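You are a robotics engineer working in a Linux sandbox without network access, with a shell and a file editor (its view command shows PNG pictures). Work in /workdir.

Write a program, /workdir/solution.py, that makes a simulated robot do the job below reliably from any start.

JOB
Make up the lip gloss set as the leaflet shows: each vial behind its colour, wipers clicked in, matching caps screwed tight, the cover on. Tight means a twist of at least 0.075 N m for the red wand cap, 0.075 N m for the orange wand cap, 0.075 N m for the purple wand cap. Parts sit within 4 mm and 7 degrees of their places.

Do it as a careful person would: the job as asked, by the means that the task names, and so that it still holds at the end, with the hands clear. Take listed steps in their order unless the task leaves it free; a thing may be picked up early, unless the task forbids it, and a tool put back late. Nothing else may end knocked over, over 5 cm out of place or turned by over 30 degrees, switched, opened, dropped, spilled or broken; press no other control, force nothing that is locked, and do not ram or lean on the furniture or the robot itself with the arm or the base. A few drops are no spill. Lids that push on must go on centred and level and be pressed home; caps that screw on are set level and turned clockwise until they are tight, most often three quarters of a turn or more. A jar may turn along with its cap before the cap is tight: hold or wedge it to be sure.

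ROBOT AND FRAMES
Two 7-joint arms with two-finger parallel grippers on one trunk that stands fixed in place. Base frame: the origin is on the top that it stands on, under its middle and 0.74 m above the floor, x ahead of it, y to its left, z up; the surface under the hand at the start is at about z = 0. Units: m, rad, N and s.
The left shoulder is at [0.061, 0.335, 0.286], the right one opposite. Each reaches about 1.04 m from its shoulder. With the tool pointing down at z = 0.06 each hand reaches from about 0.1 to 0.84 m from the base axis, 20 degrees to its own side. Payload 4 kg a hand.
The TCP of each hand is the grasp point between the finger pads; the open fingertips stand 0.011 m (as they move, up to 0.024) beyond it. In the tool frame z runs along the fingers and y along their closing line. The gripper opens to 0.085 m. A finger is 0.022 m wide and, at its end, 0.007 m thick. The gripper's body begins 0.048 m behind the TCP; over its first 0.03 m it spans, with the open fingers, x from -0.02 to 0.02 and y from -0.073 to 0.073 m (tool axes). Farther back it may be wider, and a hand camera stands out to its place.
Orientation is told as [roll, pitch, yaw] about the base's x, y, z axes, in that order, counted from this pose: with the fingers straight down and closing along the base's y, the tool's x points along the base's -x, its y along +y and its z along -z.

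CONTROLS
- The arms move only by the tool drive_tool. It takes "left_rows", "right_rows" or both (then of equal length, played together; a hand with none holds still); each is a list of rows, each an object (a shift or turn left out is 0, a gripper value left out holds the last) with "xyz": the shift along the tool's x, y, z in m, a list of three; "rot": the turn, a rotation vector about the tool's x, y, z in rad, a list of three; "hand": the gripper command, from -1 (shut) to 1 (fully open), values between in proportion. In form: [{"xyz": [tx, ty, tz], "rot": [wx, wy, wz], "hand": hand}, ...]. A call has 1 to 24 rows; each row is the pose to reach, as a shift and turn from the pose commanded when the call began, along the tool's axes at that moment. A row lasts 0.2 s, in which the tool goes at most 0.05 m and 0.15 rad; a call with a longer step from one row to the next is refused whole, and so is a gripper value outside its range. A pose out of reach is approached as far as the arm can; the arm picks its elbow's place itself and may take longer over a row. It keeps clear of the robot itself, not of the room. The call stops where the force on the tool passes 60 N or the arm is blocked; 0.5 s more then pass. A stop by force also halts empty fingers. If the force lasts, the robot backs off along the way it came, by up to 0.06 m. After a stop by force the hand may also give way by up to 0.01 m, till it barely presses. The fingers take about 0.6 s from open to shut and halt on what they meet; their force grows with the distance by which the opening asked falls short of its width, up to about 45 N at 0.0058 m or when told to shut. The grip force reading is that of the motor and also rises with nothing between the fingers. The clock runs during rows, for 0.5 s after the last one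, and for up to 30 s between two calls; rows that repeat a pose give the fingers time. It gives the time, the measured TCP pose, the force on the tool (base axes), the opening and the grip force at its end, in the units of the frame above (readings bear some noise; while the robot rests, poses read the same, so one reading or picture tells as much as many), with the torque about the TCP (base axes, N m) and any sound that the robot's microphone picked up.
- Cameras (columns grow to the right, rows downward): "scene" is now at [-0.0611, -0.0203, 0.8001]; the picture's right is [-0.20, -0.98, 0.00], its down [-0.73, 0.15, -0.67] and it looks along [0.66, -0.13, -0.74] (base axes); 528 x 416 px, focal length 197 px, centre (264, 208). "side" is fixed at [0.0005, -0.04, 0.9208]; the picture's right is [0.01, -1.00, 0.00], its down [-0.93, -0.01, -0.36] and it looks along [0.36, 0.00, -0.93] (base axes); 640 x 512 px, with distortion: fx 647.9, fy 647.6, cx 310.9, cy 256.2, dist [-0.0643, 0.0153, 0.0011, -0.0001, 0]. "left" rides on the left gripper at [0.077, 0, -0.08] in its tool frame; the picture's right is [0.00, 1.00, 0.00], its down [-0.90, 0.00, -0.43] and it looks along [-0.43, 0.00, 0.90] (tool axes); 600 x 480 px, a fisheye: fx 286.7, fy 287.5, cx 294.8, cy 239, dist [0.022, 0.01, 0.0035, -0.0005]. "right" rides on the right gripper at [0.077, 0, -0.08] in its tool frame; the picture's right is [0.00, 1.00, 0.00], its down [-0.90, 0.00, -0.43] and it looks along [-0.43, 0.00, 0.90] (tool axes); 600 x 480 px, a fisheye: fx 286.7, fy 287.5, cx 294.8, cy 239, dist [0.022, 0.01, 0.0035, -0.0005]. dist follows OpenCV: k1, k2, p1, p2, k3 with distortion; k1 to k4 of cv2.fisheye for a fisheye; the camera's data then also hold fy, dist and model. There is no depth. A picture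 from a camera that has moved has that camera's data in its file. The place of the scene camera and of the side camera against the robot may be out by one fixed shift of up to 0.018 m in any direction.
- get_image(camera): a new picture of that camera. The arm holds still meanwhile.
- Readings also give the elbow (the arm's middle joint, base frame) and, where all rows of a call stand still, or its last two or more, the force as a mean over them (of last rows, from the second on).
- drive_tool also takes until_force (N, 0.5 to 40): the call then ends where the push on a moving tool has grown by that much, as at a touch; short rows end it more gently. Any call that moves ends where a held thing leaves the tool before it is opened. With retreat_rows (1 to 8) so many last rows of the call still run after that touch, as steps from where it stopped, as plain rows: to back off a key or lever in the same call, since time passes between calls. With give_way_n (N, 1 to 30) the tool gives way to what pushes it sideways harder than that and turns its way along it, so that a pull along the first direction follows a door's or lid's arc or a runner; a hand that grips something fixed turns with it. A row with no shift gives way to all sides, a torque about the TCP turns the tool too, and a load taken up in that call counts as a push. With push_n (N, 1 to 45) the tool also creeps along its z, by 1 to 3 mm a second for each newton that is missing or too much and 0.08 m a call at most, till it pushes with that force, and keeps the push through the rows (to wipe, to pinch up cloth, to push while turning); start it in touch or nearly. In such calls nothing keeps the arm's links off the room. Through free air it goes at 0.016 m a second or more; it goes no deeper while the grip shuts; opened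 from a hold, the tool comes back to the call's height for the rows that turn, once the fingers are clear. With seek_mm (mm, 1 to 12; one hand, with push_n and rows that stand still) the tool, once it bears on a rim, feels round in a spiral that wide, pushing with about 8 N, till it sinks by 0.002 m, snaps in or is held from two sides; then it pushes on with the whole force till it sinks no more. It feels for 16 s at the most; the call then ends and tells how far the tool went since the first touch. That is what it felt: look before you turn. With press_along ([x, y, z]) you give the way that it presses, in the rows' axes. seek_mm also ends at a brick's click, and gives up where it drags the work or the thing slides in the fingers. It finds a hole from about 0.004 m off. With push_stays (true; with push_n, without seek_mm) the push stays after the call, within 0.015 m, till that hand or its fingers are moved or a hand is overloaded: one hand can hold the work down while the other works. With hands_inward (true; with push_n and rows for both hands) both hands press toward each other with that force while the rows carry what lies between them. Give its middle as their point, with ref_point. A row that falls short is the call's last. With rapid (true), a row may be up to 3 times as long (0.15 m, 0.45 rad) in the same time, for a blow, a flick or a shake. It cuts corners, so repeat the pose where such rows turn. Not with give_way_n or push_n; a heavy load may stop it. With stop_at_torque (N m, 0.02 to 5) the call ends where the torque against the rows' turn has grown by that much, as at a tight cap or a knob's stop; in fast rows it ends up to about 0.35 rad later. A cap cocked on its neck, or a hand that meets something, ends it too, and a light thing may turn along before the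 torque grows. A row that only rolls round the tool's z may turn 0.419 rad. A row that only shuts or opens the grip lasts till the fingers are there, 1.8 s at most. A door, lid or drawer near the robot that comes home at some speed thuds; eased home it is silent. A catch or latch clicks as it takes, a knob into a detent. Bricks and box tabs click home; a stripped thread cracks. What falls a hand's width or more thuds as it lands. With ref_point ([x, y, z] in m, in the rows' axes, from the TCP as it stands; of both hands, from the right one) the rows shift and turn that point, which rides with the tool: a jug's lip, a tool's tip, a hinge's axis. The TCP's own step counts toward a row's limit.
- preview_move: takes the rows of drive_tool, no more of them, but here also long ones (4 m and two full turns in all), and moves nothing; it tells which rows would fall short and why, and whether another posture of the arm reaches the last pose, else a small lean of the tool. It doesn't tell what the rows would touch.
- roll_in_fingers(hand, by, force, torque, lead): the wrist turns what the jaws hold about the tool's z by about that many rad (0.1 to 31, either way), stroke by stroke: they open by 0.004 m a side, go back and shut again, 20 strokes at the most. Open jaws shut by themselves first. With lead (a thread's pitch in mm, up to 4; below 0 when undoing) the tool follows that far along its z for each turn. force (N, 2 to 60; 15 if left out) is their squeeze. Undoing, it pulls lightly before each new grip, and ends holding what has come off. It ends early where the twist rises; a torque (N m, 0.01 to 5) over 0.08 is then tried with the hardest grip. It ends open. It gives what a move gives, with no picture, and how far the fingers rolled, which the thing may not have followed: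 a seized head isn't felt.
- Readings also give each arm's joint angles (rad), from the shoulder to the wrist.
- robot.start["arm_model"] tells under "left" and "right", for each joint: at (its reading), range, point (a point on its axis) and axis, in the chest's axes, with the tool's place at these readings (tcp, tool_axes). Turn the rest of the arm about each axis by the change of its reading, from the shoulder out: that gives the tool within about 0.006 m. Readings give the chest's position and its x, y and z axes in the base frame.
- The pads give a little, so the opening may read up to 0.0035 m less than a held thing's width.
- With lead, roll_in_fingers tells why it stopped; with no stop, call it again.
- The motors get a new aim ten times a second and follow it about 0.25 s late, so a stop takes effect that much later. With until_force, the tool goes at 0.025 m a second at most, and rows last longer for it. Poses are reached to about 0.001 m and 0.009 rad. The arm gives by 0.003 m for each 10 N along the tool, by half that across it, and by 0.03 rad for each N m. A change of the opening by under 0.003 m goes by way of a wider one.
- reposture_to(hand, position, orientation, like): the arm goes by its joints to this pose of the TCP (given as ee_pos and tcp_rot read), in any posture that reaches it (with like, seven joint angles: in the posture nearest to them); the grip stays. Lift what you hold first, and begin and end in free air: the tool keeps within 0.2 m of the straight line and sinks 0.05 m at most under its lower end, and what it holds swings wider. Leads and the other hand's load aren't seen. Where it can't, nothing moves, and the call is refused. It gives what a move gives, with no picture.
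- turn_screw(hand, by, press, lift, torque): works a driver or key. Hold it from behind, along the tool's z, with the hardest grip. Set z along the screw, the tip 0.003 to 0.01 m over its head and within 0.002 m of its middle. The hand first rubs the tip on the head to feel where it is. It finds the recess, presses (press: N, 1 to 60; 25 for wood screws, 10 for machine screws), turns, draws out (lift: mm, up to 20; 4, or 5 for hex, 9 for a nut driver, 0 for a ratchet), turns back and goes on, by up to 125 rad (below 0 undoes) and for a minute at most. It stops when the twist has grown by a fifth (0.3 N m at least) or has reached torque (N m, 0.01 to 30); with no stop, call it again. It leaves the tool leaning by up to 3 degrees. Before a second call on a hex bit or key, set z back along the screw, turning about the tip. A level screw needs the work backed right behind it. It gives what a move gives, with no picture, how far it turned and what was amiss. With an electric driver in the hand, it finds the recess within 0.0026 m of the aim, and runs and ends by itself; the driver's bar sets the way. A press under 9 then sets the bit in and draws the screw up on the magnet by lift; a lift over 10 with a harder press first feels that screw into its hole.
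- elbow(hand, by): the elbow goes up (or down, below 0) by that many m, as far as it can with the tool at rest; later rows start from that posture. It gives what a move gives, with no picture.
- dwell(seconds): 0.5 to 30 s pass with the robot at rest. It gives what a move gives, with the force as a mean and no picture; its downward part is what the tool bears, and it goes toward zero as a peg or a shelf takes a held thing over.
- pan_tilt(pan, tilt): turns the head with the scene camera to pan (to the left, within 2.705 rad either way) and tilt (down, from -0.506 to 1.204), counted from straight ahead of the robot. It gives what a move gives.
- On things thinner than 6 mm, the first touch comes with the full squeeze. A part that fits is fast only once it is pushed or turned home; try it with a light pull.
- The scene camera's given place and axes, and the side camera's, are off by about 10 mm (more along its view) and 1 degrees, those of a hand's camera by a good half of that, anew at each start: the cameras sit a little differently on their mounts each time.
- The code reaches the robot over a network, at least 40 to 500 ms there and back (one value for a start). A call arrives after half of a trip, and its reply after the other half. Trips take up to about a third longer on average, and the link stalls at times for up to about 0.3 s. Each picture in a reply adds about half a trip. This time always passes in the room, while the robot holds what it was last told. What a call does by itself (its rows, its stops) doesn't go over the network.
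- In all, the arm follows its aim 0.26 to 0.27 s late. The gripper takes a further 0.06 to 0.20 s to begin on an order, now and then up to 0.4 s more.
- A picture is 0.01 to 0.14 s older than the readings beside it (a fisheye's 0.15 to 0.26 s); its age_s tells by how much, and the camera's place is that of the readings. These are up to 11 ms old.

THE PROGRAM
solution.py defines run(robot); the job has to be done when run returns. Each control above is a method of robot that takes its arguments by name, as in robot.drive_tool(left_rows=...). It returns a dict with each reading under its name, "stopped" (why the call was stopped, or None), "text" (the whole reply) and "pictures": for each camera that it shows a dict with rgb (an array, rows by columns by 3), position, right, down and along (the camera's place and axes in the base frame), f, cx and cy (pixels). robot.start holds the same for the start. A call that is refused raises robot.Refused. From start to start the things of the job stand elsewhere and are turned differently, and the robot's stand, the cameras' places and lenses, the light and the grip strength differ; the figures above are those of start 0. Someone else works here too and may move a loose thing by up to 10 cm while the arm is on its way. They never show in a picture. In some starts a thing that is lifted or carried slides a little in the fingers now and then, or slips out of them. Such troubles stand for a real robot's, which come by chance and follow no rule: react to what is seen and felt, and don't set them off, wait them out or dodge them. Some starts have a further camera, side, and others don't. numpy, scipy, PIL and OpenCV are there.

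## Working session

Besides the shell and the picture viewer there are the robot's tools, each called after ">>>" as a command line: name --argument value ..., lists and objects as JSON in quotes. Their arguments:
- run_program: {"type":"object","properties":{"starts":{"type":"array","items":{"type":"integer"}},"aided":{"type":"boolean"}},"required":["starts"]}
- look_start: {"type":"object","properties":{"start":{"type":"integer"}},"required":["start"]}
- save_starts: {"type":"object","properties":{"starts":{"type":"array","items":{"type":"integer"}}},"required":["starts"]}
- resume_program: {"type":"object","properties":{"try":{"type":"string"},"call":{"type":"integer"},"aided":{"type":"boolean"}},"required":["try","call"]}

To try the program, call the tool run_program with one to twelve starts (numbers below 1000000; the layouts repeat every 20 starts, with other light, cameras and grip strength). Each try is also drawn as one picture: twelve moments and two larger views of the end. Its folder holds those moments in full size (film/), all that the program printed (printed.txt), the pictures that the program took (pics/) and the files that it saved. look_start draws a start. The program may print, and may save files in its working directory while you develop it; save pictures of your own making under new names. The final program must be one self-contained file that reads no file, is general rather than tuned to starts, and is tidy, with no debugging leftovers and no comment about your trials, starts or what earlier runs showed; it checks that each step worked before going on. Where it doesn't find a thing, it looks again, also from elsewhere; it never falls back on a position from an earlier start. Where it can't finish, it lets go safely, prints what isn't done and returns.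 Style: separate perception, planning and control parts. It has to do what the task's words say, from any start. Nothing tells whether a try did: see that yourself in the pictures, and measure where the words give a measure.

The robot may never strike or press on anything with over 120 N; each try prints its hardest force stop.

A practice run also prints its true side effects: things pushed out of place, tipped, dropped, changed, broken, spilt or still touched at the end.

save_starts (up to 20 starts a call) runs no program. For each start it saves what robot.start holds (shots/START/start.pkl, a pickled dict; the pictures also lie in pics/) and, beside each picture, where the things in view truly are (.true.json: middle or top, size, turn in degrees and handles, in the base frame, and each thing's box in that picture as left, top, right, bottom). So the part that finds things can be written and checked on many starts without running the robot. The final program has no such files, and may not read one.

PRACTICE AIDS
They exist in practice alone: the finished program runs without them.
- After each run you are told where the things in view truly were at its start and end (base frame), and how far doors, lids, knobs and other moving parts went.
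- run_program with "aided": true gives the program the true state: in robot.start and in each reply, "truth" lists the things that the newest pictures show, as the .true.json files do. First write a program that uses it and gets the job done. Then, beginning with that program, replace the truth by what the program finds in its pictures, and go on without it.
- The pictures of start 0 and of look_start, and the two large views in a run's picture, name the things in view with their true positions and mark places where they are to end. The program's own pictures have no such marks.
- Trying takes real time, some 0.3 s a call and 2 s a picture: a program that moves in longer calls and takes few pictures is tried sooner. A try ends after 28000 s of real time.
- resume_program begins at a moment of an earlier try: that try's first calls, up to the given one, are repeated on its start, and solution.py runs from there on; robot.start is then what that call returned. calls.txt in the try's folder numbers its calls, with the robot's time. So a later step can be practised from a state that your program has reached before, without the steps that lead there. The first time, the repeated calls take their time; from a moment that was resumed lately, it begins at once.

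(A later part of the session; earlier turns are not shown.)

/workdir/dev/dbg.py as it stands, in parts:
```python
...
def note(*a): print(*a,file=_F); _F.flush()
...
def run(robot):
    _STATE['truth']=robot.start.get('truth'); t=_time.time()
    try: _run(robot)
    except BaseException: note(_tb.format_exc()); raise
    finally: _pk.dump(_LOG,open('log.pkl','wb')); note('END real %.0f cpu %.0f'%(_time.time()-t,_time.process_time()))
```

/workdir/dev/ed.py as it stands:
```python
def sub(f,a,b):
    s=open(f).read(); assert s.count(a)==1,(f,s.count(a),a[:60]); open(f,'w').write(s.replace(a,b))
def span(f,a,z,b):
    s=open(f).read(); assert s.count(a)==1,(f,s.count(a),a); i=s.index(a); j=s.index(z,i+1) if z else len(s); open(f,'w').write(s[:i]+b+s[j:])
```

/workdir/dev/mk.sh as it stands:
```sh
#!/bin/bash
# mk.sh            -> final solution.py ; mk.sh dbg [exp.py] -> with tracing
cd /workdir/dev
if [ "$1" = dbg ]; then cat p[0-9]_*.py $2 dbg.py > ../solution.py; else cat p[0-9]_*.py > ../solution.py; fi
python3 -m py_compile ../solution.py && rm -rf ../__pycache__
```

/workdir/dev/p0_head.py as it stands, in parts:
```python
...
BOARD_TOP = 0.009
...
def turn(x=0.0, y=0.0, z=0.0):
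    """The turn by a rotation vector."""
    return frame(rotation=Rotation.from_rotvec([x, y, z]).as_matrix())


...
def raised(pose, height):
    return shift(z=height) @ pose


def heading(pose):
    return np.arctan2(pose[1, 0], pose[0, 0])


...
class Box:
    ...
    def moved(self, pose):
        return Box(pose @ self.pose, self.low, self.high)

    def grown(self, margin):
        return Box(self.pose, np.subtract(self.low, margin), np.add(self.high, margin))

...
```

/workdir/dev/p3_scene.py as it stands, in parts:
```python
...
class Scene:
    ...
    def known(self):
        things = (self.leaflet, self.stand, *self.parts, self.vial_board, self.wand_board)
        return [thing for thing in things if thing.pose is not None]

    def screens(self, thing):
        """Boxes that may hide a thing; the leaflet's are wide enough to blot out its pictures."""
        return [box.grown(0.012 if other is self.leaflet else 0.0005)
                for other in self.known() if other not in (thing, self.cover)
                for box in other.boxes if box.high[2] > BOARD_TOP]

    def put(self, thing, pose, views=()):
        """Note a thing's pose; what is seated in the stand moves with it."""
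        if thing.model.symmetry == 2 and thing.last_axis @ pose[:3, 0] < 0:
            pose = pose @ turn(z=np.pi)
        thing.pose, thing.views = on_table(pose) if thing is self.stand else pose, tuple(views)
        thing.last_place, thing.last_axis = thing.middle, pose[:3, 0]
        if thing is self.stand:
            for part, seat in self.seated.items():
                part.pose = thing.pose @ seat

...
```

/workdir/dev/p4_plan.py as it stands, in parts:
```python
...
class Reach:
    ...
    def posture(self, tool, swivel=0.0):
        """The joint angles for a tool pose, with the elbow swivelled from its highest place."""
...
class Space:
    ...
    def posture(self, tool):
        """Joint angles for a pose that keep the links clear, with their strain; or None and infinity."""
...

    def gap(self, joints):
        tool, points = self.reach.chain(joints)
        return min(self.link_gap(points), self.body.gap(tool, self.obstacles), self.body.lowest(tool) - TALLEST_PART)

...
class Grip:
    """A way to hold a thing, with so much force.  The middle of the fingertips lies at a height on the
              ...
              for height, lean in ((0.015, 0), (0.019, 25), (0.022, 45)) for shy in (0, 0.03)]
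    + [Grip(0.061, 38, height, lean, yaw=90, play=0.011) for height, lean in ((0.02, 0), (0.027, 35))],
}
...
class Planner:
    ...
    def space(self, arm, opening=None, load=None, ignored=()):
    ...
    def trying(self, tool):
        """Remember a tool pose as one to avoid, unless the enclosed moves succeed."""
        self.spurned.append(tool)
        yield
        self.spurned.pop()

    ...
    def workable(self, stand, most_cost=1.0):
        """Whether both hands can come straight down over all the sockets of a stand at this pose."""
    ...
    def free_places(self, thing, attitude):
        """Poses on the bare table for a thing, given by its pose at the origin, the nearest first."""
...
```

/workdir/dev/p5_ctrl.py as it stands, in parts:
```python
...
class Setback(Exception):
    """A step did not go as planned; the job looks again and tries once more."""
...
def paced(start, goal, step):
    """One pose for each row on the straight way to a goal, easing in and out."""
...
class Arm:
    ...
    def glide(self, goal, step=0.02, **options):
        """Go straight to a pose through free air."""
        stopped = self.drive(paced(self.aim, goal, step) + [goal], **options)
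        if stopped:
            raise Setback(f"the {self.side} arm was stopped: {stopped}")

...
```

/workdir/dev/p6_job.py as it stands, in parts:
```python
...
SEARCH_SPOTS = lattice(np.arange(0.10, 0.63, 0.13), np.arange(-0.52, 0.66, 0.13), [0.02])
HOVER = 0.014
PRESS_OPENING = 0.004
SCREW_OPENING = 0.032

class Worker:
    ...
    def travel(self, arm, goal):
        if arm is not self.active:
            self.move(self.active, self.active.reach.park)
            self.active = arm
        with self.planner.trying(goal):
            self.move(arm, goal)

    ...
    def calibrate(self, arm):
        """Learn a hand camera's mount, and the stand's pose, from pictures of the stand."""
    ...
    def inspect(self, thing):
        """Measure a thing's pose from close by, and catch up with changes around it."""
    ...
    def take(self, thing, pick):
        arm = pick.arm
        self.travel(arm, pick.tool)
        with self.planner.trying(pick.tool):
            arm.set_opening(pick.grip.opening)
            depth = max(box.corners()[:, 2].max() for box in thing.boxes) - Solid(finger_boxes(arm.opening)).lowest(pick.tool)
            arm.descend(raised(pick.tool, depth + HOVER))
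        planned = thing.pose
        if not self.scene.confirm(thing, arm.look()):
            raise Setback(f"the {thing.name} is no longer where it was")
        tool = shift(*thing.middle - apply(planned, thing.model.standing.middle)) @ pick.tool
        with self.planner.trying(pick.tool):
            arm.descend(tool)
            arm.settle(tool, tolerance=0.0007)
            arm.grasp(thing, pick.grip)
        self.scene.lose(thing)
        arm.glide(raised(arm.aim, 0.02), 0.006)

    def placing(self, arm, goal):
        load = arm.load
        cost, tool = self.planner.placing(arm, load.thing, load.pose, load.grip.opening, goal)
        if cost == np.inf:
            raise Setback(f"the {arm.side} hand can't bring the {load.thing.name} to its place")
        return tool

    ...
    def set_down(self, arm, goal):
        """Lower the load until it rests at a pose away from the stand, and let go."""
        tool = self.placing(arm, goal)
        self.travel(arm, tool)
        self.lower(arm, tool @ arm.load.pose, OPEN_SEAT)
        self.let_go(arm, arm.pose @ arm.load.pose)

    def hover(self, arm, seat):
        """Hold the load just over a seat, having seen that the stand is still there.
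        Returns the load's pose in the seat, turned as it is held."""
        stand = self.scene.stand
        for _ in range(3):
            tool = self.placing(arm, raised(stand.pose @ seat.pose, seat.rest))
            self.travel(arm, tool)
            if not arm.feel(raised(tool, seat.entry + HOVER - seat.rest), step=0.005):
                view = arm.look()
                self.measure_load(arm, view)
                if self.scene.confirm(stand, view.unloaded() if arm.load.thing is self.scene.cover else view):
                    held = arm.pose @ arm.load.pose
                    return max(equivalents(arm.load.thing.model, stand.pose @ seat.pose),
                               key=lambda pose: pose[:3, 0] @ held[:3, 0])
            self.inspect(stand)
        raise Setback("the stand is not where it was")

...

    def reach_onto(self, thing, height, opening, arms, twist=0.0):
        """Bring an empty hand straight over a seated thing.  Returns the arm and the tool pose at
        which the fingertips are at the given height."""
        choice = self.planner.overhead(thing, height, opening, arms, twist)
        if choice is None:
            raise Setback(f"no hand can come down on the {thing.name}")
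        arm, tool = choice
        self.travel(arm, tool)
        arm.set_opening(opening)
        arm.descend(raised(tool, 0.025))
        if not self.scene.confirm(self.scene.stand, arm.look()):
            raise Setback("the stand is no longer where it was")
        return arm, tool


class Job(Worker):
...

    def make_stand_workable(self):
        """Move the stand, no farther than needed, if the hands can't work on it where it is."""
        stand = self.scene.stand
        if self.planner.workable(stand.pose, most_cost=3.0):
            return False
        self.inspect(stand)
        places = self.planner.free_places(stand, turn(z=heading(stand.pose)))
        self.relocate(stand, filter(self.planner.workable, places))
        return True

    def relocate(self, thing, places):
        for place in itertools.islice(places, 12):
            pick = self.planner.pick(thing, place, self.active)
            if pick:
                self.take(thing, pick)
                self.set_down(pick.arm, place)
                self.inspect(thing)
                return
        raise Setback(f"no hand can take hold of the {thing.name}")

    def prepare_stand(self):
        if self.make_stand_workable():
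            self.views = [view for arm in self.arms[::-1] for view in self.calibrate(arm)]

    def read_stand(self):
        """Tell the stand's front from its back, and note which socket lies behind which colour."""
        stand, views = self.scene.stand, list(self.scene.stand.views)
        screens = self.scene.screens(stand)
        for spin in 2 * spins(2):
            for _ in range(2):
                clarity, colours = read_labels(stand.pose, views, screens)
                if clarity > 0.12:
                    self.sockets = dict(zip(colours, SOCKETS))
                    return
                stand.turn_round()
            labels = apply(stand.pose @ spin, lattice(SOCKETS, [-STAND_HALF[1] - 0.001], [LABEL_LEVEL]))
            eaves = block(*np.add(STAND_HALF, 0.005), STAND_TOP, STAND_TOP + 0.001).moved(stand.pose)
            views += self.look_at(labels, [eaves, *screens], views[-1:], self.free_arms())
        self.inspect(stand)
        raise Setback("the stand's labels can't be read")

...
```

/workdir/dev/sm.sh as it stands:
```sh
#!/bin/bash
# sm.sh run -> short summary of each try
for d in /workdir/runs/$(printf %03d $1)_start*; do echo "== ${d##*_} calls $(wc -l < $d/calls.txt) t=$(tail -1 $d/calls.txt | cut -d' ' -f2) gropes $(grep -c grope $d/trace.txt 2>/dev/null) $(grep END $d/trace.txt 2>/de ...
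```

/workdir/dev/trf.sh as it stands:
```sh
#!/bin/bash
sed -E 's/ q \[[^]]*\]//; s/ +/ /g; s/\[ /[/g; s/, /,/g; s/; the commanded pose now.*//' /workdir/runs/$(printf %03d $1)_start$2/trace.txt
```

```bash
cd /workdir/dev; cat > e1.py <<'EOF'
from ed import *
f='p3_scene.py'
span(f,'''    def screens(self, thing):''','''    def put(''','''    def screens(self, thing):
        """Boxes that may hide a thing; they are wide enough to blot out its twins and the leaflet's pictures."""
        margins = {thing.name: 0.005, self.leaflet.name: 0.012}
        return [box.grown(margins.get(other.name, 0.0005)) for other in self.known() if other not in (thing, self.cover)
                for box in other.boxes if box.high[2] > BOARD_TOP]

''')
EOF
python3 e1.py; python3 t15.py 15:17; for s in 2 3 4; do echo == $s; ./trf.sh 15 $s | grep -E "relocate|SETBACK|stand.*ERR" | sed -E 's/prepare_stand>make_stand_workable>relocate>//' | cut -c1-210 | head -$((s==2?16:s==3?3:0)); done; ./trf.sh 15 3 | grep -E "relocate" | sed -E 's/prepare_stand>make_stand_workable>relocate>//' | cut -c1-170 | tail -22;  python3 t8.py 2 3 4 | grep RELOC
```

```text
15:17 le2 vi1 vi1 vi1 ca1 ca1 ca1 wi1 wi1 wi1 co1 bo1 bo1 28s
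== 2
 LOC stand [22,23] True sup 0.82 0.2s [209.5 256.4 0. ] [0. 0. -67.7] ERR [0.5 0.4 0. ] yaw -68.0 tilt 0
#53 t=162 take>move>reposture L [213.1 247.3 141. ] [0.002,-0.438,1.964] F [-0.3,-0.5,0.3] T [0.01,-0.05,0.0] w 85.2 0.1 | 
#54 t=193 take>set_opening L [213.1 247.3 140.9] [0.001,-0.438,1.957] F [-0.5,-0.4,-0.1] T [0.01,0.01,0.0] w 51.3 0.0 | 
#55 t=228 take>descend>glide {'until_force': 4} L [213.1 247.7 67.6] [0.001,-0.44,1.957] F [0.1,0.2,-1.0] T [-0.01,0.0,0.01] w 51.3 0.0 | 
#56 take>look PIC 24
 CONF stand True sup 0.92/411 [208.9 256.4 0. ] [0. 0. -67.8] ERR [-0.1 0.4 0. ] yaw -68.0 tilt 0
#57 t=261 take>descend>glide {'until_force': 4} L [212.7 248.4 39.7] [0.001,-0.438,1.957] F [0.2,0.1,0.5] T [0.0,-0.02,0.0] w 51.3 0.1 | 
#58 t=262 take>settle L [212.8 246.8 39.8] [0.001,-0.438,1.957] F [0.9,0.1,-0.1] T [-0.01,0.01,0.02] w 51.3 0.1 | 
#59 t=264 take>settle L [212.8 246.8 39.8] [0.001,-0.438,1.957] F [0.5,-0.1,0.6] T [0.0,0.04,-0.01] w 51.3 0.1 | 
#60 t=265 take>settle L [212.1 247.6 39.1] [0.001,-0.438,1.957] F [-0.6,-0.1,-0.4] T [-0.02,-0.01,0.02] w 51.3 0.2 | 
#61 t=267 take>grasp>squeeze>set_opening L [212.5 247.6 39.2] [0.001,-0.438,1.957] F [1.8,-0.7,-0.4] T [0.1,0.07,-0.07] w 36.1 30.0 | 
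#62 t=268 take>grasp>squeeze>set_opening L [212.2 247.4 39.2] [0.001,-0.438,1.957] F [0.4,0.0,0.0] T [-0.06,0.11,0.01] w 36.1 29.9 | 
#63 t=270 take>glide L [212.3 248.3 59.4] [0.002,-0.436,1.957] F [0.3,-0.2,-5.3] T [-0.06,0.0,0.01] w 36.1 30.1 | 
#64 t=273 set_down>move>glide L [211.9 247.8 166.6] [0.001,-0.438,1.957] F [-0.2,0.5,-5.1] T [-0.06,-0.01,0.02] w 36.1 30.3 | 
#65 t=276 set_down>move>reposture L [239. 150.4 166.5] [0.005,-0.44,1.431] F [-0.2,-0.2,0.2] T [0.02,-0.01,0.05] w 25.3 0.0 | heard: thud / stopped (left hand): the held thing left the tool; the commanded pose 
 SETBACK the stand slipped out of the fingers
== 3
 LOC stand [22,23] True sup 0.83 0.1s [165.5 359.3 0. ] [0. 0. -72.7] ERR [-0.5 -0.7 0. ] yaw -73.0 tilt 0
#52 t=169 take>move>reposture L [227.6 380.3 161.1] [-0.241,-0.19,-1.921] F [-0.2,0.5,-0.3] T [-0.05,0.0,-0.06] w 85.2 0.1 | 
#53 t=173 take>move>reposture L [175.4 362.6 141.6] [0.0,-0.614,-2.838] F [-0.4,0.2,-0.2] T [-0.02,0.01,-0.02] w 85.2 0.0 | 
== 4
#86 t=315 take>move>reposture L [179.5 314.7 161. ] [-0.005,-0.786,1.875] F [0.2,-0.1,0.5] T [0.03,-0.03,-0.01] w 72.4 0.1 | 
#87 t=316 take>set_opening L [179.5 314.9 160.9] [-0.007,-0.783,1.877] F [0.3,-0.3,0.1] T [-0.02,-0.03,-0.02] w 51.0 0.0 | 
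#88 t=322 take>descend>glide {'until_force': 4} L [179.2 315.6 67.5] [0.007,-0.785,1.869] F [0.4,0.6,-0.4] T [0.0,-0.02,-0.01] w 51.0 0.0 | 
#89 take>look PIC 33
#90 t=325 take>descend>glide {'until_force': 4} L [179.2 315.6 37.1] [0.007,-0.785,1.867] F [0.3,0.1,0.1] T [0.01,-0.02,-0.04] w 51.0 0.0 | 
#91 t=327 take>grasp>squeeze>set_opening L [179.2 315.5 37.2] [0.009,-0.785,1.866] F [-0.3,0.8,-0.6] T [0.11,0.06,0.03] w 36.0 30.2 | 
#92 t=328 take>grasp>squeeze>set_opening L [179.1 315.4 37.2] [0.009,-0.785,1.866] F [-0.2,0.7,0.9] T [0.0,-0.08,0.01] w 36.0 30.8 | 
#93 t=330 take>glide L [178.7 316.5 57.1] [0.007,-0.778,1.868] F [-0.3,0.3,-4.8] T [-0.23,-0.09,0.03] w 36.0 29.9 | 
#94 t=333 set_down>move>glide L [178.3 315.1 163.2] [0.009,-0.787,1.868] F [0.3,-0.2,-5.1] T [-0.23,-0.02,0.0] w 36.0 30.0 | 
#95 t=336 set_down>move>reposture L [293.2 155.9 164.2] [0.002,-0.785,1.871] F [-0.3,0.3,-6.0] T [-0.24,-0.11,0.01] w 36.0 30.3 | 
#96 t=342 set_down>lower>feel {'until_force': 4} L [294.1 157.2 73.5] [0.0,-0.783,1.873] F [0.3,-1.0,-5.7] T [-0.22,-0.06,0.0] w 36.0 30.2 | 
#97 t=345 set_down>lower>feel {'until_force': 4} L [294. 157. 44.9] [0.002,-0.785,1.871] F [-0.9,2.0,-5.3] T [-0.23,-0.08,0.0] w 36.0 30.5 | 
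#98 t=346 set_down>lower>settle L [292.6 154.9 44.7] [0.002,-0.784,1.871] F [0.2,0.8,-4.9] T [-0.21,-0.1,0.01] w 36.0 30.3 | 
#99 t=347 set_down>lower>settle L [293.5 156.9 45.8] [0.0,-0.784,1.873] F [0.2,0.5,-4.6] T [-0.22,-0.09,0.0] w 36.0 30.1 | 
#100 t=349 set_down>lower>settle L [293.8 156.1 45.4] [0.002,-0.784,1.873] F [0.0,0.2,-5.5] T [-0.21,-0.08,-0.01] w 36.0 30.3 | 
#101 t=352 set_down>lower>feel {'until_force': 4.0} L [294.4 155.8 37.2] [0.003,-0.792,1.866] F [1.4,0.9,-3.0] T [-0.05,0.01,-0.12] w 36.0 30.1 | stopped in row 9 (left h
#102 t=353 set_down>let_go>release>set_opening L [293.6 156.6 37.6] [0.001,-0.782,1.869] F [0.3,-0.1,0.5] T [0.01,0.01,0.01] w 46.7 0.1 | 
#103 t=356 inspect>look_at>move>glide L [294.1 158.3 161.5] [0.001,-0.782,1.869] F [1.0,0.1,0.5] T [-0.02,0.02,0.02] w 46.7 0.1 | 
#104 t=360 inspect>look_at>move>reposture L [280.8 199.8 148.4] [-0.002,-0.004,2.093] F [-0.2,0.4,-0.1] T [0.02,-0.03,-0.02] w 46.7 0.1 | 
#105 inspect>look_at>look PIC 34
#106 t=368 inspect>look_at>move>reposture L [280.7 199.7 148.4] [0.003,0.002,-2.093] F [-0.2,0.3,-0.6] T [0.01,-0.01,0.0] w 46.7 0.0 | 
#107 inspect>look_at>look PIC 35
   RELOC 0 [209. 256.   0.] [  0.   0. -68.] -> [240. 160.   0.] [  0.   0. -98.] ('left', Grip(width=0.036, force=38, height=0.019, lean=25, shy=0, yaw=0.0, play=0.015), np.float64(1.6)) cpu 1
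   RELOC 0 [166. 360.   0.] [  0.   0. -73.] -> [280. 200.   0.] [  0.   0. -73.] ('left', Grip(width=0.061, force=38, height=0.027, lean=35, shy=0.0, yaw=90, play=0.011), np.float64(2.3)) cpu 1
   RELOC 0 [112.  13.   0.] [ 0.  0. 78.] -> [160.  20.   0.] [ 0.  0. 78.] ('left', Grip(width=0.061, force=38, height=0.02, lean=0, shy=0.0, yaw=90, play=0.011), np.float64(1.3)) cpu 0
```

```bash
cd /workdir/dev; cat > e1.py <<'EOF'
from ed import *
f='p4_plan.py'
sub(f,'''    + [Grip(0.061, 38, height, lean, yaw=90, play=0.011) for height, lean in ((0.02, 0), (0.027, 35))],''',
'''    + [Grip(0.061, 38, *hold, yaw=90, play=0.011) for hold in ((0.028, 35, -0.006), (0.0288, 45, -0.0078))],''')
sub(f,'''    def gap(self, joints):''','''    def admits(self, tools):
        """Whether the tool may pass through all of these poses."""
        return all(self.posture(tool)[0] is not None and self.body.gap(tool, self.obstacles) > 0.005 for tool in tools)

    def gap(self, joints):''')
f='p3_scene.py'
sub(f,'''        return [thing for thing in things if thing.pose is not None]''','''        return [thing for thing in things if (self.stand if thing in self.seated else thing).pose is not None]''')
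f='p6_job.py'
sub(f,'HOVER = 0.014\n','HOVER = 0.014\nLIFT = 0.02\n')
sub(f,'raised(arm.aim, 0.02), 0.006','raised(arm.aim, LIFT), 0.006')
sub(f,'''        """Lower the load until it rests at a pose away from the stand, and let go."""
        tool = self.placing(arm, goal)
        self.travel(arm, tool)
''','''        """Carry the load to a pose away from the stand, low if the way is clear, and leave it there."""
        tool = self.placing(arm, goal)
        above = raised(tool, LIFT)
        if above[:3, 0] @ arm.aim[:3, 0] > 0.4 and self.planner.space(arm).admits(paced(arm.aim, above, 0.01)):
            with self.planner.trying(tool):
                arm.glide(above, 0.01)
        else:
            self.travel(arm, tool)
''')
span(f,'''    def make_stand_workable''','''    def read_stand''','''    def prepare_stand(self):
        """Bring the stand within reach.  If it has moved, calibrate anew where the cameras see it better."""
        self.make_stand_workable()
        if not any(view in self.views for view in self.scene.stand.views):
            for arm in self.arms[::-1]:
                self.calibrate(arm)
        self.views.clear()

''')
sub(f,'''    def reach_onto(''','''    def relocate(self, thing, places):
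        """Move a thing to the first of some places that a hand can bring it to."""
        for place in itertools.islice(places, 12):
            pick = self.planner.pick(thing, place, self.active)
            if pick:
                self.take(thing, pick)
                self.set_down(pick.arm, place)
                self.inspect(thing)
                return
        raise Setback(f"no hand can take hold of the {thing.name}")

    def find_stand(self):
        if self.scene.stand.pose is None:
            self.inspect(self.scene.stand)
        return self.scene.stand

    def make_stand_workable(self):
        """Move the stand, no farther than needed, if the hands can't work on it.  Returns whether it was moved."""
        stand = self.find_stand()
        if self.planner.workable(stand.pose, most_cost=3.0):
            return False
        self.inspect(stand)
        places = self.planner.free_places(stand, turn(z=heading(stand.pose)))
        self.relocate(stand, filter(self.planner.workable, places))
        return True

    def reach_onto(''')
sub(f,'''        if choice is None:
''','''        if choice is None:
            self.make_stand_workable()
''')
sub(f,'''        stand, views = self.scene.stand, list(self.scene.stand.views)
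        screens = self.scene.screens(stand)
''','''        stand = self.find_stand()
        views, screens = list(stand.views), self.scene.screens(stand)
''')
sub(f,'''        stand = self.scene.stand
        if stand.pose is None:
            self.inspect(stand)
        self.inspect(part)''','''        stand = self.find_stand()
        self.inspect(part)''')
sub('dbg.py',"note('END real %.0f cpu %.0f'%(_time.time()-t,_time.process_time()))","note('END real %.0f cpu %.0f mem %d'%(_time.time()-t,_time.process_time(),__import__('resource').getrusage(0).ru_maxrss/1024))")
EOF
python3 e1.py; export OMP_NUM_THREADS=1; python3 t8.py 2 3 > o1.txt & python3 t8.py 4 14; wait; cat o1.txt; grep -rh "roll_in_fingers\|rolled" /workdir/runs/013_start0/trace.txt | head -3 | cut -c1-600; grep -rh "fingers rolled\|fingers_rolled" /workdir/runs/00[4-9]*/printed.txt | head -3 | cut -c1-500
```

```text
4 sweep 15 moves 66s cal 33 151s cpu 3 
   RELOC 0 [112.  13.   0.] [ 0.  0. 78.] -> [160.  20.   0.] [ 0.  0. 78.] ('left', Grip(width=0.061, force=38, height=0.028, lean=35, shy=-0.006, yaw=90, play=0.011), np.float64(2.7)) cpu 0
 vi:l20L0/1.1 vi:l20L0/1.0 vi:l20L0/0.9 wi:l23L20/2.5 wi:l20L20/2.5 wi:l20L0/1.7 ca:r17R20/1.7 ca:r15R0/1.1 ca:r16R0/1.0 co:r12R0/0.9 cpu 4
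14 sweep 15 moves 66s cal 27 121s cpu 1 vi:l21L35/3.4 vi:l21L20/2.1 vi:l22L20/2.0 wi:l25L35/4.4 wi:l22R20/4.0 wi:r24R20/3.4 ca:r15R20/1.8 ca:r15R0/1.1 ca:r16R0/1.0 co:r12R0/0.9 cpu 5
2 sweep 15 moves 66s cal 26 123s cpu 1 
   RELOC 0 [209. 256.   0.] [  0.   0. -68.] -> [240. 160.   0.] [  0.   0. -98.] ('left', Grip(width=0.036, force=38, height=0.019, lean=25, shy=0, yaw=0.0, play=0.015), np.float64(1.6)) cpu 0
 vi:l19L20/1.7 vi:l19L20/1.8 vi:l20L0/1.1 wi:l21L0/2.4 wi:l22L0/1.5 wi:l23L0/1.5 ca:r16R20/2.0 ca:r16R0/1.0 ca:r16R0/1.4 co:r14R0/1.0 cpu 4
3 sweep 15 moves 67s cal 26 132s cpu 1 
   RELOC 0 [166. 360.   0.] [  0.   0. -73.] -> [280. 200.   0.] [  0.   0. -73.] ('left', Grip(width=0.061, force=38, height=0.028, lean=35, shy=-0.006, yaw=90, play=0.011), np.float64(2.3)) cpu 0
 vi:l20L20/1.6 vi:l20L0/1.3 vi:l20L0/1.0 wi:l21L0/2.4 wi:l22L0/1.3 wi:l22L0/1.8 ca:r16R0/1.6 ca:r15R0/1.5 ca:r16R0/1.2 co:r13R0/1.4 cpu 4
#412 t=944 fit_cap>run_down {'by': 16.0, 'force': 15.0, 'torque': 0.1, 'lead': 2.0} R [464.8  -0.  111.8] [-0.005, -0.009, 2.725] F [0.5, -1.1, -0.1] T [0.01, 0.02, 0.02] w 32.7 0.0 q [ 0.8  0.7  0.2  1.5 -0.2  0.9 -0.9] | fingers rolled: 12.392 / strokes: 6 / stopped: the twist at the wrist rose to the torque asked for
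#467 t=1094 fit_cap>run_down {'by': 16.0, 'force': 15.0, 'torque': 0.1, 'lead': 2.0} R [430.6  25.6 111.7] [-0.012, 0.003, -2.967] F [0.2, -0.2, 0.3] T [-0.01, 0.02, 0.0] w 32.7 0.0 q [ 0.9  0.7  0.2  1.6 -0.1  0.9 -0.5] | fingers rolled: 12.025 / strokes: 6 / stopped: the twist at the wrist rose to the torque asked for
#530 t=1252 fit_cap>run_down {'by': 16.0, 'force': 15.0, 'torque': 0.1, 'lead': 2.0} R [397.5  51.  111.1] [0.0, -0.009, -2.916] F [0.1, 0.4, -1.2] T [0.01, 0.03, 0.01] w 32.6 0.1 q [ 0.9  0.7  0.2  1.6 -0.1  0.9 -0.5] | fingers rolled: 12.479 / strokes: 6 / stopped: the twist at the wrist rose to the torque asked for
```

```bash
cd /workdir/dev; ./mk.sh dbg
```

```text
(no output)
```

>>> run_program --starts '[2,3,4,12,14,17]' --aided true

```text
start 2: the program ran to its end; ended at 1245 s after 448 calls; force stops 0; side effects: none; picture: runs/016_start2/film.png
truly, at the start (base frame, m): gloss stand middle [0.209, 0.256, 0.015], turned -68.0 degrees; red gloss vial middle [0.42, 0.232, 0.044], turned -88.0 degrees; orange gloss vial middle [0.421, 0.177, 0.044], turned -88.0 degrees; purple gloss vial middle [0.418, 0.287, 0.044], turned -88.0 degrees; clear cover middle [0.372, -0.257, 0.058], turned -82.0 degrees; white wiper middle [0.345, 0.285, 0.017], turned -88.0 degrees; red wand cap middle [0.285, -0.324, 0.055], turned -82.0 degrees; white wiper middle [0.347, 0.23, 0.017], turned -88.0 degrees; orange wand cap middle [0.287, -0.199, 0.054], turned 179.0 degrees; white wiper middle [0.348, 0.175, 0.017], turned -88.0 degrees; purple wand cap middle [0.301, -0.281, 0.054], turned 22.0 degrees; wand board middle [0.323, -0.264, 0.032], turned -82.0 degrees; gloss set leaflet middle [0.611, 0.037, 0.133], turned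 -93.0 degrees; vial board middle [0.385, 0.231, 0.009], turned -88.0 degrees; post board middle [0.615, -0.042, 0.671], turned -90.0 degrees
truly, at the end (base frame, m): gloss stand middle [0.239, 0.16, 0.015], turned -100.0 degrees; red gloss vial middle [0.246, 0.201, 0.048], turned -11.0 degrees; orange gloss vial middle [0.24, 0.16, 0.048], turned -101.0 degrees; purple gloss vial middle [0.232, 0.118, 0.048], turned 168.0 degrees; clear cover middle [0.239, 0.159, 0.061], turned -100.0 degrees; white wiper middle [0.232, 0.118, 0.078], turned -91.0 degrees; red wand cap middle [0.246, 0.201, 0.063], turned 154.0 degrees; white wiper middle [0.246, 0.201, 0.078], turned 179.0 degrees; orange wand cap middle [0.24, 0.16, 0.063], turned -124.0 degrees; white wiper middle [0.24, 0.16, 0.078], turned 178.0 degrees; purple wand cap middle [0.232, 0.118, 0.063], turned 103.0 degrees; wand board middle [0.323, -0.264, 0.032], turned -82.0 degrees; vial board middle [0.385, 0.231, 0.009], turned -88.0 degrees
The set is made up.

start 3: the program ran to its end; ended at 1290 s after 477 calls; force stops 0; side effects: none; picture: runs/016_start3/film.png
truly, at the start (base frame, m): gloss stand middle [0.166, 0.36, 0.015], turned -73.0 degrees; red gloss vial middle [0.368, 0.425, 0.044], turned -83.0 degrees; orange gloss vial middle [0.375, 0.37, 0.044], turned -83.0 degrees; purple gloss vial middle [0.362, 0.479, 0.044], turned -83.0 degrees; clear cover middle [0.363, -0.069, 0.058], turned 55.0 degrees; white wiper middle [0.289, 0.47, 0.017], turned -83.0 degrees; red wand cap middle [0.277, -0.152, 0.055], turned -72.0 degrees; white wiper middle [0.318, 0.398, 0.017], turned -169.0 degrees; orange wand cap middle [0.26, -0.035, 0.054], turned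 24.0 degrees; white wiper middle [0.317, 0.353, 0.017], turned -141.0 degrees; purple wand cap middle [0.26, -0.1, 0.055], turned -72.0 degrees; gloss set leaflet middle [0.556, 0.168, 0.133], turned -93.0 degrees; wand board middle [0.302, -0.086, 0.032], turned -72.0 degrees; vial board middle [0.334, 0.42, 0.009], turned -83.0 degrees
truly, at the end (base frame, m): gloss stand middle [0.279, 0.198, 0.015], turned -73.0 degrees; red gloss vial middle [0.266, 0.238, 0.048], turned -165.0 degrees; orange gloss vial middle [0.279, 0.198, 0.048], turned -165.0 degrees; purple gloss vial middle [0.291, 0.158, 0.048], turned -165.0 degrees; clear cover middle [0.278, 0.198, 0.061], turned 107.0 degrees; white wiper middle [0.279, 0.198, 0.078], turned 126.0 degrees; red wand cap middle [0.266, 0.238, 0.063], turned -15.0 degrees; white wiper middle [0.291, 0.158, 0.078], turned 126.0 degrees; orange wand cap middle [0.279, 0.198, 0.063], turned 71.0 degrees; white wiper middle [0.266, 0.238, 0.078], turned -172.0 degrees; purple wand cap middle [0.291, 0.158, 0.063], turned -8.0 degrees; vial board middle [0.334, 0.42, 0.009], turned -83.0 degrees; gloss set leaflet middle [0.556, 0.168, 0.133], turned -93.0 degrees; wand board middle [0.302, -0.086, 0.032], turned -72.0 degrees
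The set is made up.

start 4: the program ran to its end; ended at 1210 s after 481 calls; force stops 0; side effects: none; picture: runs/016_start4/film.png
truly, at the start (base frame, m): gloss stand middle [0.112, 0.013, 0.015], turned 78.0 degrees; red gloss vial middle [0.353, 0.271, 0.044], turned 100.0 degrees; orange gloss vial middle [0.372, 0.232, 0.044], turned -78.0 degrees; purple gloss vial middle [0.339, 0.344, 0.044], turned -160.0 degrees; clear cover middle [0.362, -0.219, 0.058], turned -114.0 degrees; white wiper middle [0.277, 0.324, 0.017], turned -78.0 degrees; red wand cap middle [0.253, -0.231, 0.055], turned -114.0 degrees; white wiper middle [0.289, 0.27, 0.017], turned -78.0 degrees; orange wand cap middle [0.297, -0.13, 0.055], turned -114.0 degrees; white wiper middle [0.301, 0.216, 0.017], turned -78.0 degrees; purple wand cap middle [0.275, -0.181, 0.055], turned -114.0 degrees; gloss set leaflet middle [0.564, 0.044, 0.133], turned -90.0 degrees; wand board middle [0.316, -0.199, 0.032], turned -114.0 degrees; vial board middle [0.326, 0.278, 0.009], turned -78.0 degrees
truly, at the end (base frame, m): gloss stand middle [0.161, 0.02, 0.015], turned 76.0 degrees; red gloss vial middle [0.151, -0.021, 0.048], turned 74.0 degrees; orange gloss vial middle [0.161, 0.02, 0.048], turned 164.0 degrees; purple gloss vial middle [0.172, 0.061, 0.048], turned 74.0 degrees; clear cover middle [0.161, 0.02, 0.061], turned -104.0 degrees; white wiper middle [0.172, 0.061, 0.078], turned -166.0 degrees; red wand cap middle [0.151, -0.021, 0.063], turned -85.0 degrees; white wiper middle [0.161, 0.02, 0.078], turned -117.0 degrees; orange wand cap middle [0.161, 0.02, 0.063], turned -97.0 degrees; white wiper middle [0.151, -0.021, 0.078], turned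 128.0 degrees; purple wand cap middle [0.172, 0.061, 0.063], turned -86.0 degrees; vial board middle [0.326, 0.278, 0.009], turned -77.0 degrees; wand board middle [0.316, -0.199, 0.032], turned -114.0 degrees
The set is made up.

start 12: the program ran to its end; ended at 707 s after 232 calls; force stops 0; side effects: none; picture: runs/016_start12/film.png
truly, at the start (base frame, m): gloss stand middle [0.334, 0.078, 0.015], turned -68.0 degrees; red gloss vial middle [0.289, 0.308, 0.044], turned -97.0 degrees; orange gloss vial middle [0.282, 0.253, 0.044], turned -97.0 degrees; purple gloss vial middle [0.295, 0.362, 0.044], turned -97.0 degrees; clear cover middle [0.309, -0.173, 0.058], turned -86.0 degrees; white wiper middle [0.232, 0.38, 0.017], turned 10.0 degrees; red wand cap middle [0.218, -0.234, 0.055], turned -86.0 degrees; white wiper middle [0.23, 0.33, 0.017], turned 159.0 degrees; orange wand cap middle [0.21, -0.125, 0.055], turned -86.0 degrees; white wiper middle [0.23, 0.276, 0.017], turned -45.0 degrees; purple wand cap middle [0.214, -0.179, 0.055], turned -86.0 degrees; gloss set leaflet middle [0.51, 0.054, 0.133], turned -87.0 degrees; wand board middle [0.259, -0.176, 0.032], turned -86.0 degrees; vial board middle [0.254, 0.312, 0.009], turned -97.0 degrees
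truly, at the end (base frame, m): gloss stand middle [0.334, 0.078, 0.015], turned -68.0 degrees; red gloss vial middle [0.318, 0.117, 0.048], turned 112.0 degrees; orange gloss vial middle [0.334, 0.078, 0.048], turned -158.0 degrees; purple gloss vial middle [0.349, 0.039, 0.048], turned -158.0 degrees; clear cover middle [0.309, -0.173, 0.058], turned -86.0 degrees; white wiper middle [0.232, 0.38, 0.017], turned 10.0 degrees; red wand cap middle [0.218, -0.234, 0.055], turned -86.0 degrees; white wiper middle [0.382, 0.252, 0.006], turned 51.0 degrees; orange wand cap middle [0.21, -0.125, 0.055], turned -86.0 degrees; white wiper middle [0.318, 0.117, 0.078], turned -142.0 degrees; purple wand cap middle [0.214, -0.179, 0.055], turned -86.0 degrees; vial board middle [0.254, 0.312, 0.009], turned -97.0 degrees; wand board middle [0.259, -0.176, 0.032], turned -86.0 degrees; gloss set leaflet middle [0.51, 0.054, 0.133], turned -87.0 degrees
Trying again: the wiper slipped out of the fingers
Trying again: no hand can take hold of the wiper
Trying again: no hand can take hold of the wiper
Trying again: no hand can take hold of the wiper
Trying again: no hand can take hold of the wiper
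Stopped, as no hand can take hold of the wiper.  Still to do: click a wiper into the orange vial; click a wiper into the purple vial; screw the red cap tight; screw the orange cap tight; screw the purple cap tight; put the cover on.

start 14: the program ran to its end; ended at 1372 s after 477 calls; force stops 0; side effects: none; picture: runs/016_start14/film.png
truly, at the start (base frame, m): gloss stand middle [0.255, 0.105, 0.015], turned -146.0 degrees; red gloss vial middle [0.251, 0.37, 0.044], turned -78.0 degrees; orange gloss vial middle [0.277, 0.33, 0.044], turned 172.0 degrees; purple gloss vial middle [0.24, 0.424, 0.044], turned -78.0 degrees; clear cover middle [0.26, -0.123, 0.058], turned -102.0 degrees; white wiper middle [0.168, 0.409, 0.017], turned -78.0 degrees; red wand cap middle [0.155, -0.157, 0.055], turned -102.0 degrees; white wiper middle [0.18, 0.355, 0.017], turned -78.0 degrees; orange wand cap middle [0.178, -0.05, 0.055], turned -102.0 degrees; white wiper middle [0.191, 0.301, 0.017], turned -78.0 degrees; purple wand cap middle [0.167, -0.103, 0.055], turned -102.0 degrees; gloss set leaflet middle [0.443, 0.13, 0.133], turned -91.0 degrees; wand board middle [0.211, -0.113, 0.032], turned -102.0 degrees; vial board middle [0.217, 0.363, 0.009], turned -78.0 degrees
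truly, at the end (base frame, m): gloss stand middle [0.255, 0.105, 0.015], turned -147.0 degrees; red gloss vial middle [0.29, 0.128, 0.048], turned 32.0 degrees; orange gloss vial middle [0.255, 0.105, 0.048], turned -59.0 degrees; purple gloss vial middle [0.219, 0.082, 0.048], turned -59.0 degrees; clear cover middle [0.254, 0.105, 0.061], turned -147.0 degrees; white wiper middle [0.219, 0.082, 0.078], turned -89.0 degrees; red wand cap middle [0.29, 0.128, 0.063], turned -14.0 degrees; white wiper middle [0.255, 0.105, 0.078], turned -150.0 degrees; orange wand cap middle [0.255, 0.105, 0.063], turned -147.0 degrees; white wiper middle [0.29, 0.128, 0.078], turned -147.0 degrees; purple wand cap middle [0.219, 0.082, 0.063], turned -134.0 degrees; vial board middle [0.217, 0.363, 0.009], turned -78.0 degrees; gloss set leaflet middle [0.443, 0.13, 0.133], turned -91.0 degrees; wand board middle [0.211, -0.113, 0.032], turned -102.0 degrees
Trying again: no hand can take hold of the wiper
Trying again: no hand can take hold of the wiper
Trying again: no hand can take hold of the wiper
The set is made up.

start 17: the program ran to its end; ended at 1208 s after 423 calls; force stops 0; side effects: none; picture: runs/016_start17/film.png
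truly, at the start (base frame, m): gloss stand middle [0.283, 0.152, 0.015], turned 101.0 degrees; red gloss vial middle [0.276, 0.382, 0.044], turned -95.0 degrees; orange gloss vial middle [0.271, 0.327, 0.044], turned -95.0 degrees; purple gloss vial middle [0.281, 0.437, 0.044], turned -95.0 degrees; clear cover middle [0.265, -0.144, 0.058], turned -84.0 degrees; white wiper middle [0.208, 0.444, 0.017], turned -95.0 degrees; red wand cap middle [0.177, -0.21, 0.055], turned -84.0 degrees; white wiper middle [0.203, 0.389, 0.017], turned -95.0 degrees; orange wand cap middle [0.165, -0.1, 0.055], turned -84.0 degrees; white wiper middle [0.198, 0.334, 0.017], turned -95.0 degrees; purple wand cap middle [0.153, -0.149, 0.055], turned 62.0 degrees; gloss set leaflet middle [0.455, 0.092, 0.133], turned -92.0 degrees; wand board middle [0.216, -0.15, 0.032], turned -84.0 degrees; vial board middle [0.241, 0.385, 0.009], turned -95.0 degrees
truly, at the end (base frame, m): gloss stand middle [0.283, 0.153, 0.015], turned 99.0 degrees; red gloss vial middle [0.289, 0.111, 0.048], turned 98.0 degrees; orange gloss vial middle [0.283, 0.153, 0.048], turned -83.0 degrees; purple gloss vial middle [0.276, 0.194, 0.048], turned 97.0 degrees; clear cover middle [0.282, 0.152, 0.061], turned -81.0 degrees; white wiper middle [0.276, 0.194, 0.078], turned 137.0 degrees; red wand cap middle [0.289, 0.111, 0.063], turned -174.0 degrees; white wiper middle [0.283, 0.153, 0.078], turned 174.0 degrees; orange wand cap middle [0.283, 0.153, 0.063], turned -57.0 degrees; white wiper middle [0.289, 0.111, 0.078], turned -144.0 degrees; purple wand cap middle [0.276, 0.194, 0.063], turned -62.0 degrees; vial board middle [0.241, 0.385, 0.009], turned -95.0 degrees; wand board middle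 [0.216, -0.15, 0.032], turned -84.0 degrees; gloss set leaflet middle [0.455, 0.092, 0.133], turned -92.0 degrees
The set is made up.
```

```bash
cd /workdir/dev; ./sm.sh 16 1; ./trf.sh 16 12 | grep -B8 -A40 "SETBACK the wiper slipped" | grep -E "LOC|SETBACK|thud|grasp|heard" | cut -c1-260;  ./trf.sh 16 14 | grep -E "LOC wiper|SETBACK|wiper.*grasp" | cut -c1-200
```

```text
== start12 calls 232 t=706.4 gropes 1 END real 749 cpu 123 mem 329
      1 Stopped, as no hand can take hold of the wiper.  Still to do: click a wiper into the orange vial; click a wiper into the purple vial; screw the red cap tight; screw the orange cap tight; screw the pur
== start14 calls 477 t=1371.5 gropes 0 END real 1257 cpu 100 mem 379
      1 The set is made up.
== start17 calls 423 t=1207.4 gropes 0 END real 1164 cpu 77 mem 368
      1 The set is made up.
== start2 calls 448 t=1244.6 gropes 0 END real 1192 cpu 87 mem 368
      1 The set is made up.
== start3 calls 477 t=1289.4 gropes 1 END real 1170 cpu 83 mem 371
      1 The set is made up.
== start4 calls 481 t=1209.8 gropes 1 END real 1193 cpu 92 mem 363
      1 The set is made up.
#176 t=496 fit_wiper>take>grasp>squeeze>set_opening L [236.9 333.8 38.4] [0.0,-0.351,-2.621] F [-0.4,-0.2,0.3] T [0.01,-0.02,0.01] w 14.4 16.0 | 
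#177 t=498 fit_wiper>take>grasp>squeeze>set_opening L [236.9 333.8 38.5] [0.0,-0.351,-2.621] F [0.4,-0.4,0.1] T [0.02,0.02,-0.03] w 14.4 15.7 | 
 SETBACK the wiper slipped out of the fingers
 LOC wiper [51,50] True sup 0.81 6.3s [31.7 37.3 49.1] [95.2 84.5 -97.1] ERR [-293.7 -78.1 -29. ] yaw -142.0 tilt 0
 LOC wiper [52,53,54] False none 10.6s
 LOC wiper [56,55] False none 5.3s
 LOC wiper [57,56,55] True sup 0.71 12.2s [333.7 46.7 63.2] [-0.1 70.1 92.3] ERR [15.4 -63.2 -12.2] yaw -142.0 tilt 0
 LOC stand [58,59,60] True sup 0.87 0.2s [333.4 78.1 0. ] [0. 0. -67.9] ERR [-0.6 0.1 -0. ] yaw -68.0 tilt 0
 LOC wiper [58,59,60] True sup 1.00 3.3s [387. 245.9 7.5] [41.7 64.9 -172.4] ERR [-0.7 -1.9 3.8] yaw 51.0 tilt 79
 LOC wiper [61,62,63] True sup 0.92 0.3s [387.7 246.2 6. ] [18.4 75.5 155.8] ERR [0.4 -0.8 1.8] yaw 51.0 tilt 79
 SETBACK no hand can take hold of the wiper
 LOC wiper [0,1,2,3,4,5] True sup 1.00 0.3s [190.1 301.7 7. ] [0. 0. 0.] ERR [-0.9 0.7 -2.5] yaw -78.0 tilt 0
 LOC wiper [0,1,2,3,4,5] True sup 1.00 0.3s [179. 355.2 7.9] [-0. 0. -0.] ERR [-1. 0.2 -1.6] yaw -78.0 tilt 0
 LOC wiper [0,1,2,3,4,5] True sup 1.00 0.3s [167.6 409.2 7.8] [0. 0. -0.] ERR [-0.4 0.2 -1.7] yaw -78.0 tilt 0
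 LOC wiper [36,37] False none 1.5s
 LOC wiper [42,43] True sup 1.00 0.2s [190.8 301.3 8.5] [0. 0. 0.] ERR [-0.2 0.3 -1. ] yaw -78.0 tilt 0
#148 t=442 fit_wiper>take>grasp>squeeze>set_opening R [194.8 293.8 37.8] [0.0,0.349,-1.047] F [-0.1,-1.0,-0.1] T [-0.02,0.01,-0.02] w 13.4 5.3 | 
#149 t=444 fit_wiper>take>grasp>squeeze>set_opening R [194.8 293.8 37.8] [0.0,0.349,-1.047] F [0.1,-0.8,0.1] T [-0.04,-0.01,0.0] w 13.4 17.0 | 
 LOC wiper [46,47] True sup 0.94 0.2s [289.6 128.4 71.5] [0. -0. -30.] ERR [-0.4 0.4 0. ] yaw -145.0 tilt 0
 LOC wiper [49,50] True sup 1.00 0.1s [179.2 354.6 8.8] [0. 0. -0.] ERR [0.2 0.6 -0.7] yaw -78.0 tilt 0
#185 t=551 fit_wiper>take>grasp>squeeze>set_opening R [183.8 347.6 39. ] [-0.002,0.349,-1.047] F [-0.4,0.0,-0.2] T [-0.01,0.0,0.0] w 13.7 11.8 | 
 LOC wiper [53,54] True sup 0.93 0.2s [254.5 105.1 72.4] [0. -0. -30.] ERR [-0.5 0.1 0.9] yaw -148.0 tilt 0
 LOC wiper [56,57] True sup 1.00 0.2s [167.7 408.2 7.3] [-0. 0. -0.] ERR [-0.3 -0.8 -2.2] yaw -78.0 tilt 0
 SETBACK no hand can take hold of the wiper
 LOC wiper [58,59] True sup 1.00 0.2s [167.9 408.2 7.2] [-0. 0. -0.] ERR [-0.1 -0.8 -2.3] yaw -78.0 tilt 0
 SETBACK no hand can take hold of the wiper
 LOC wiper [60,61] True sup 1.00 0.2s [168. 408.7 8.3] [0. 0. -0.] ERR [0. -0.3 -1.2] yaw -78.0 tilt 0
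 SETBACK no hand can take hold of the wiper
 LOC wiper [62,63] True sup 1.00 0.2s [167.9 408.6 8.7] [0. 0. -0.] ERR [-0.1 -0.4 -0.8] yaw -78.0 tilt 0
#230 t=702 fit_wiper>take>grasp>squeeze>set_opening L [175.4 421.7 36. ] [-0.004,-0.611,-2.092] F [0.4,-0.2,0.2] T [0.01,-0.03,-0.01] w 14.3 12.6 | 
 LOC wiper [66,67] True sup 0.99 0.1s [220.1 81.1 71.8] [-0. -0. -30.] ERR [0.1 0.1 0.3] yaw -86.0 tilt 0
```

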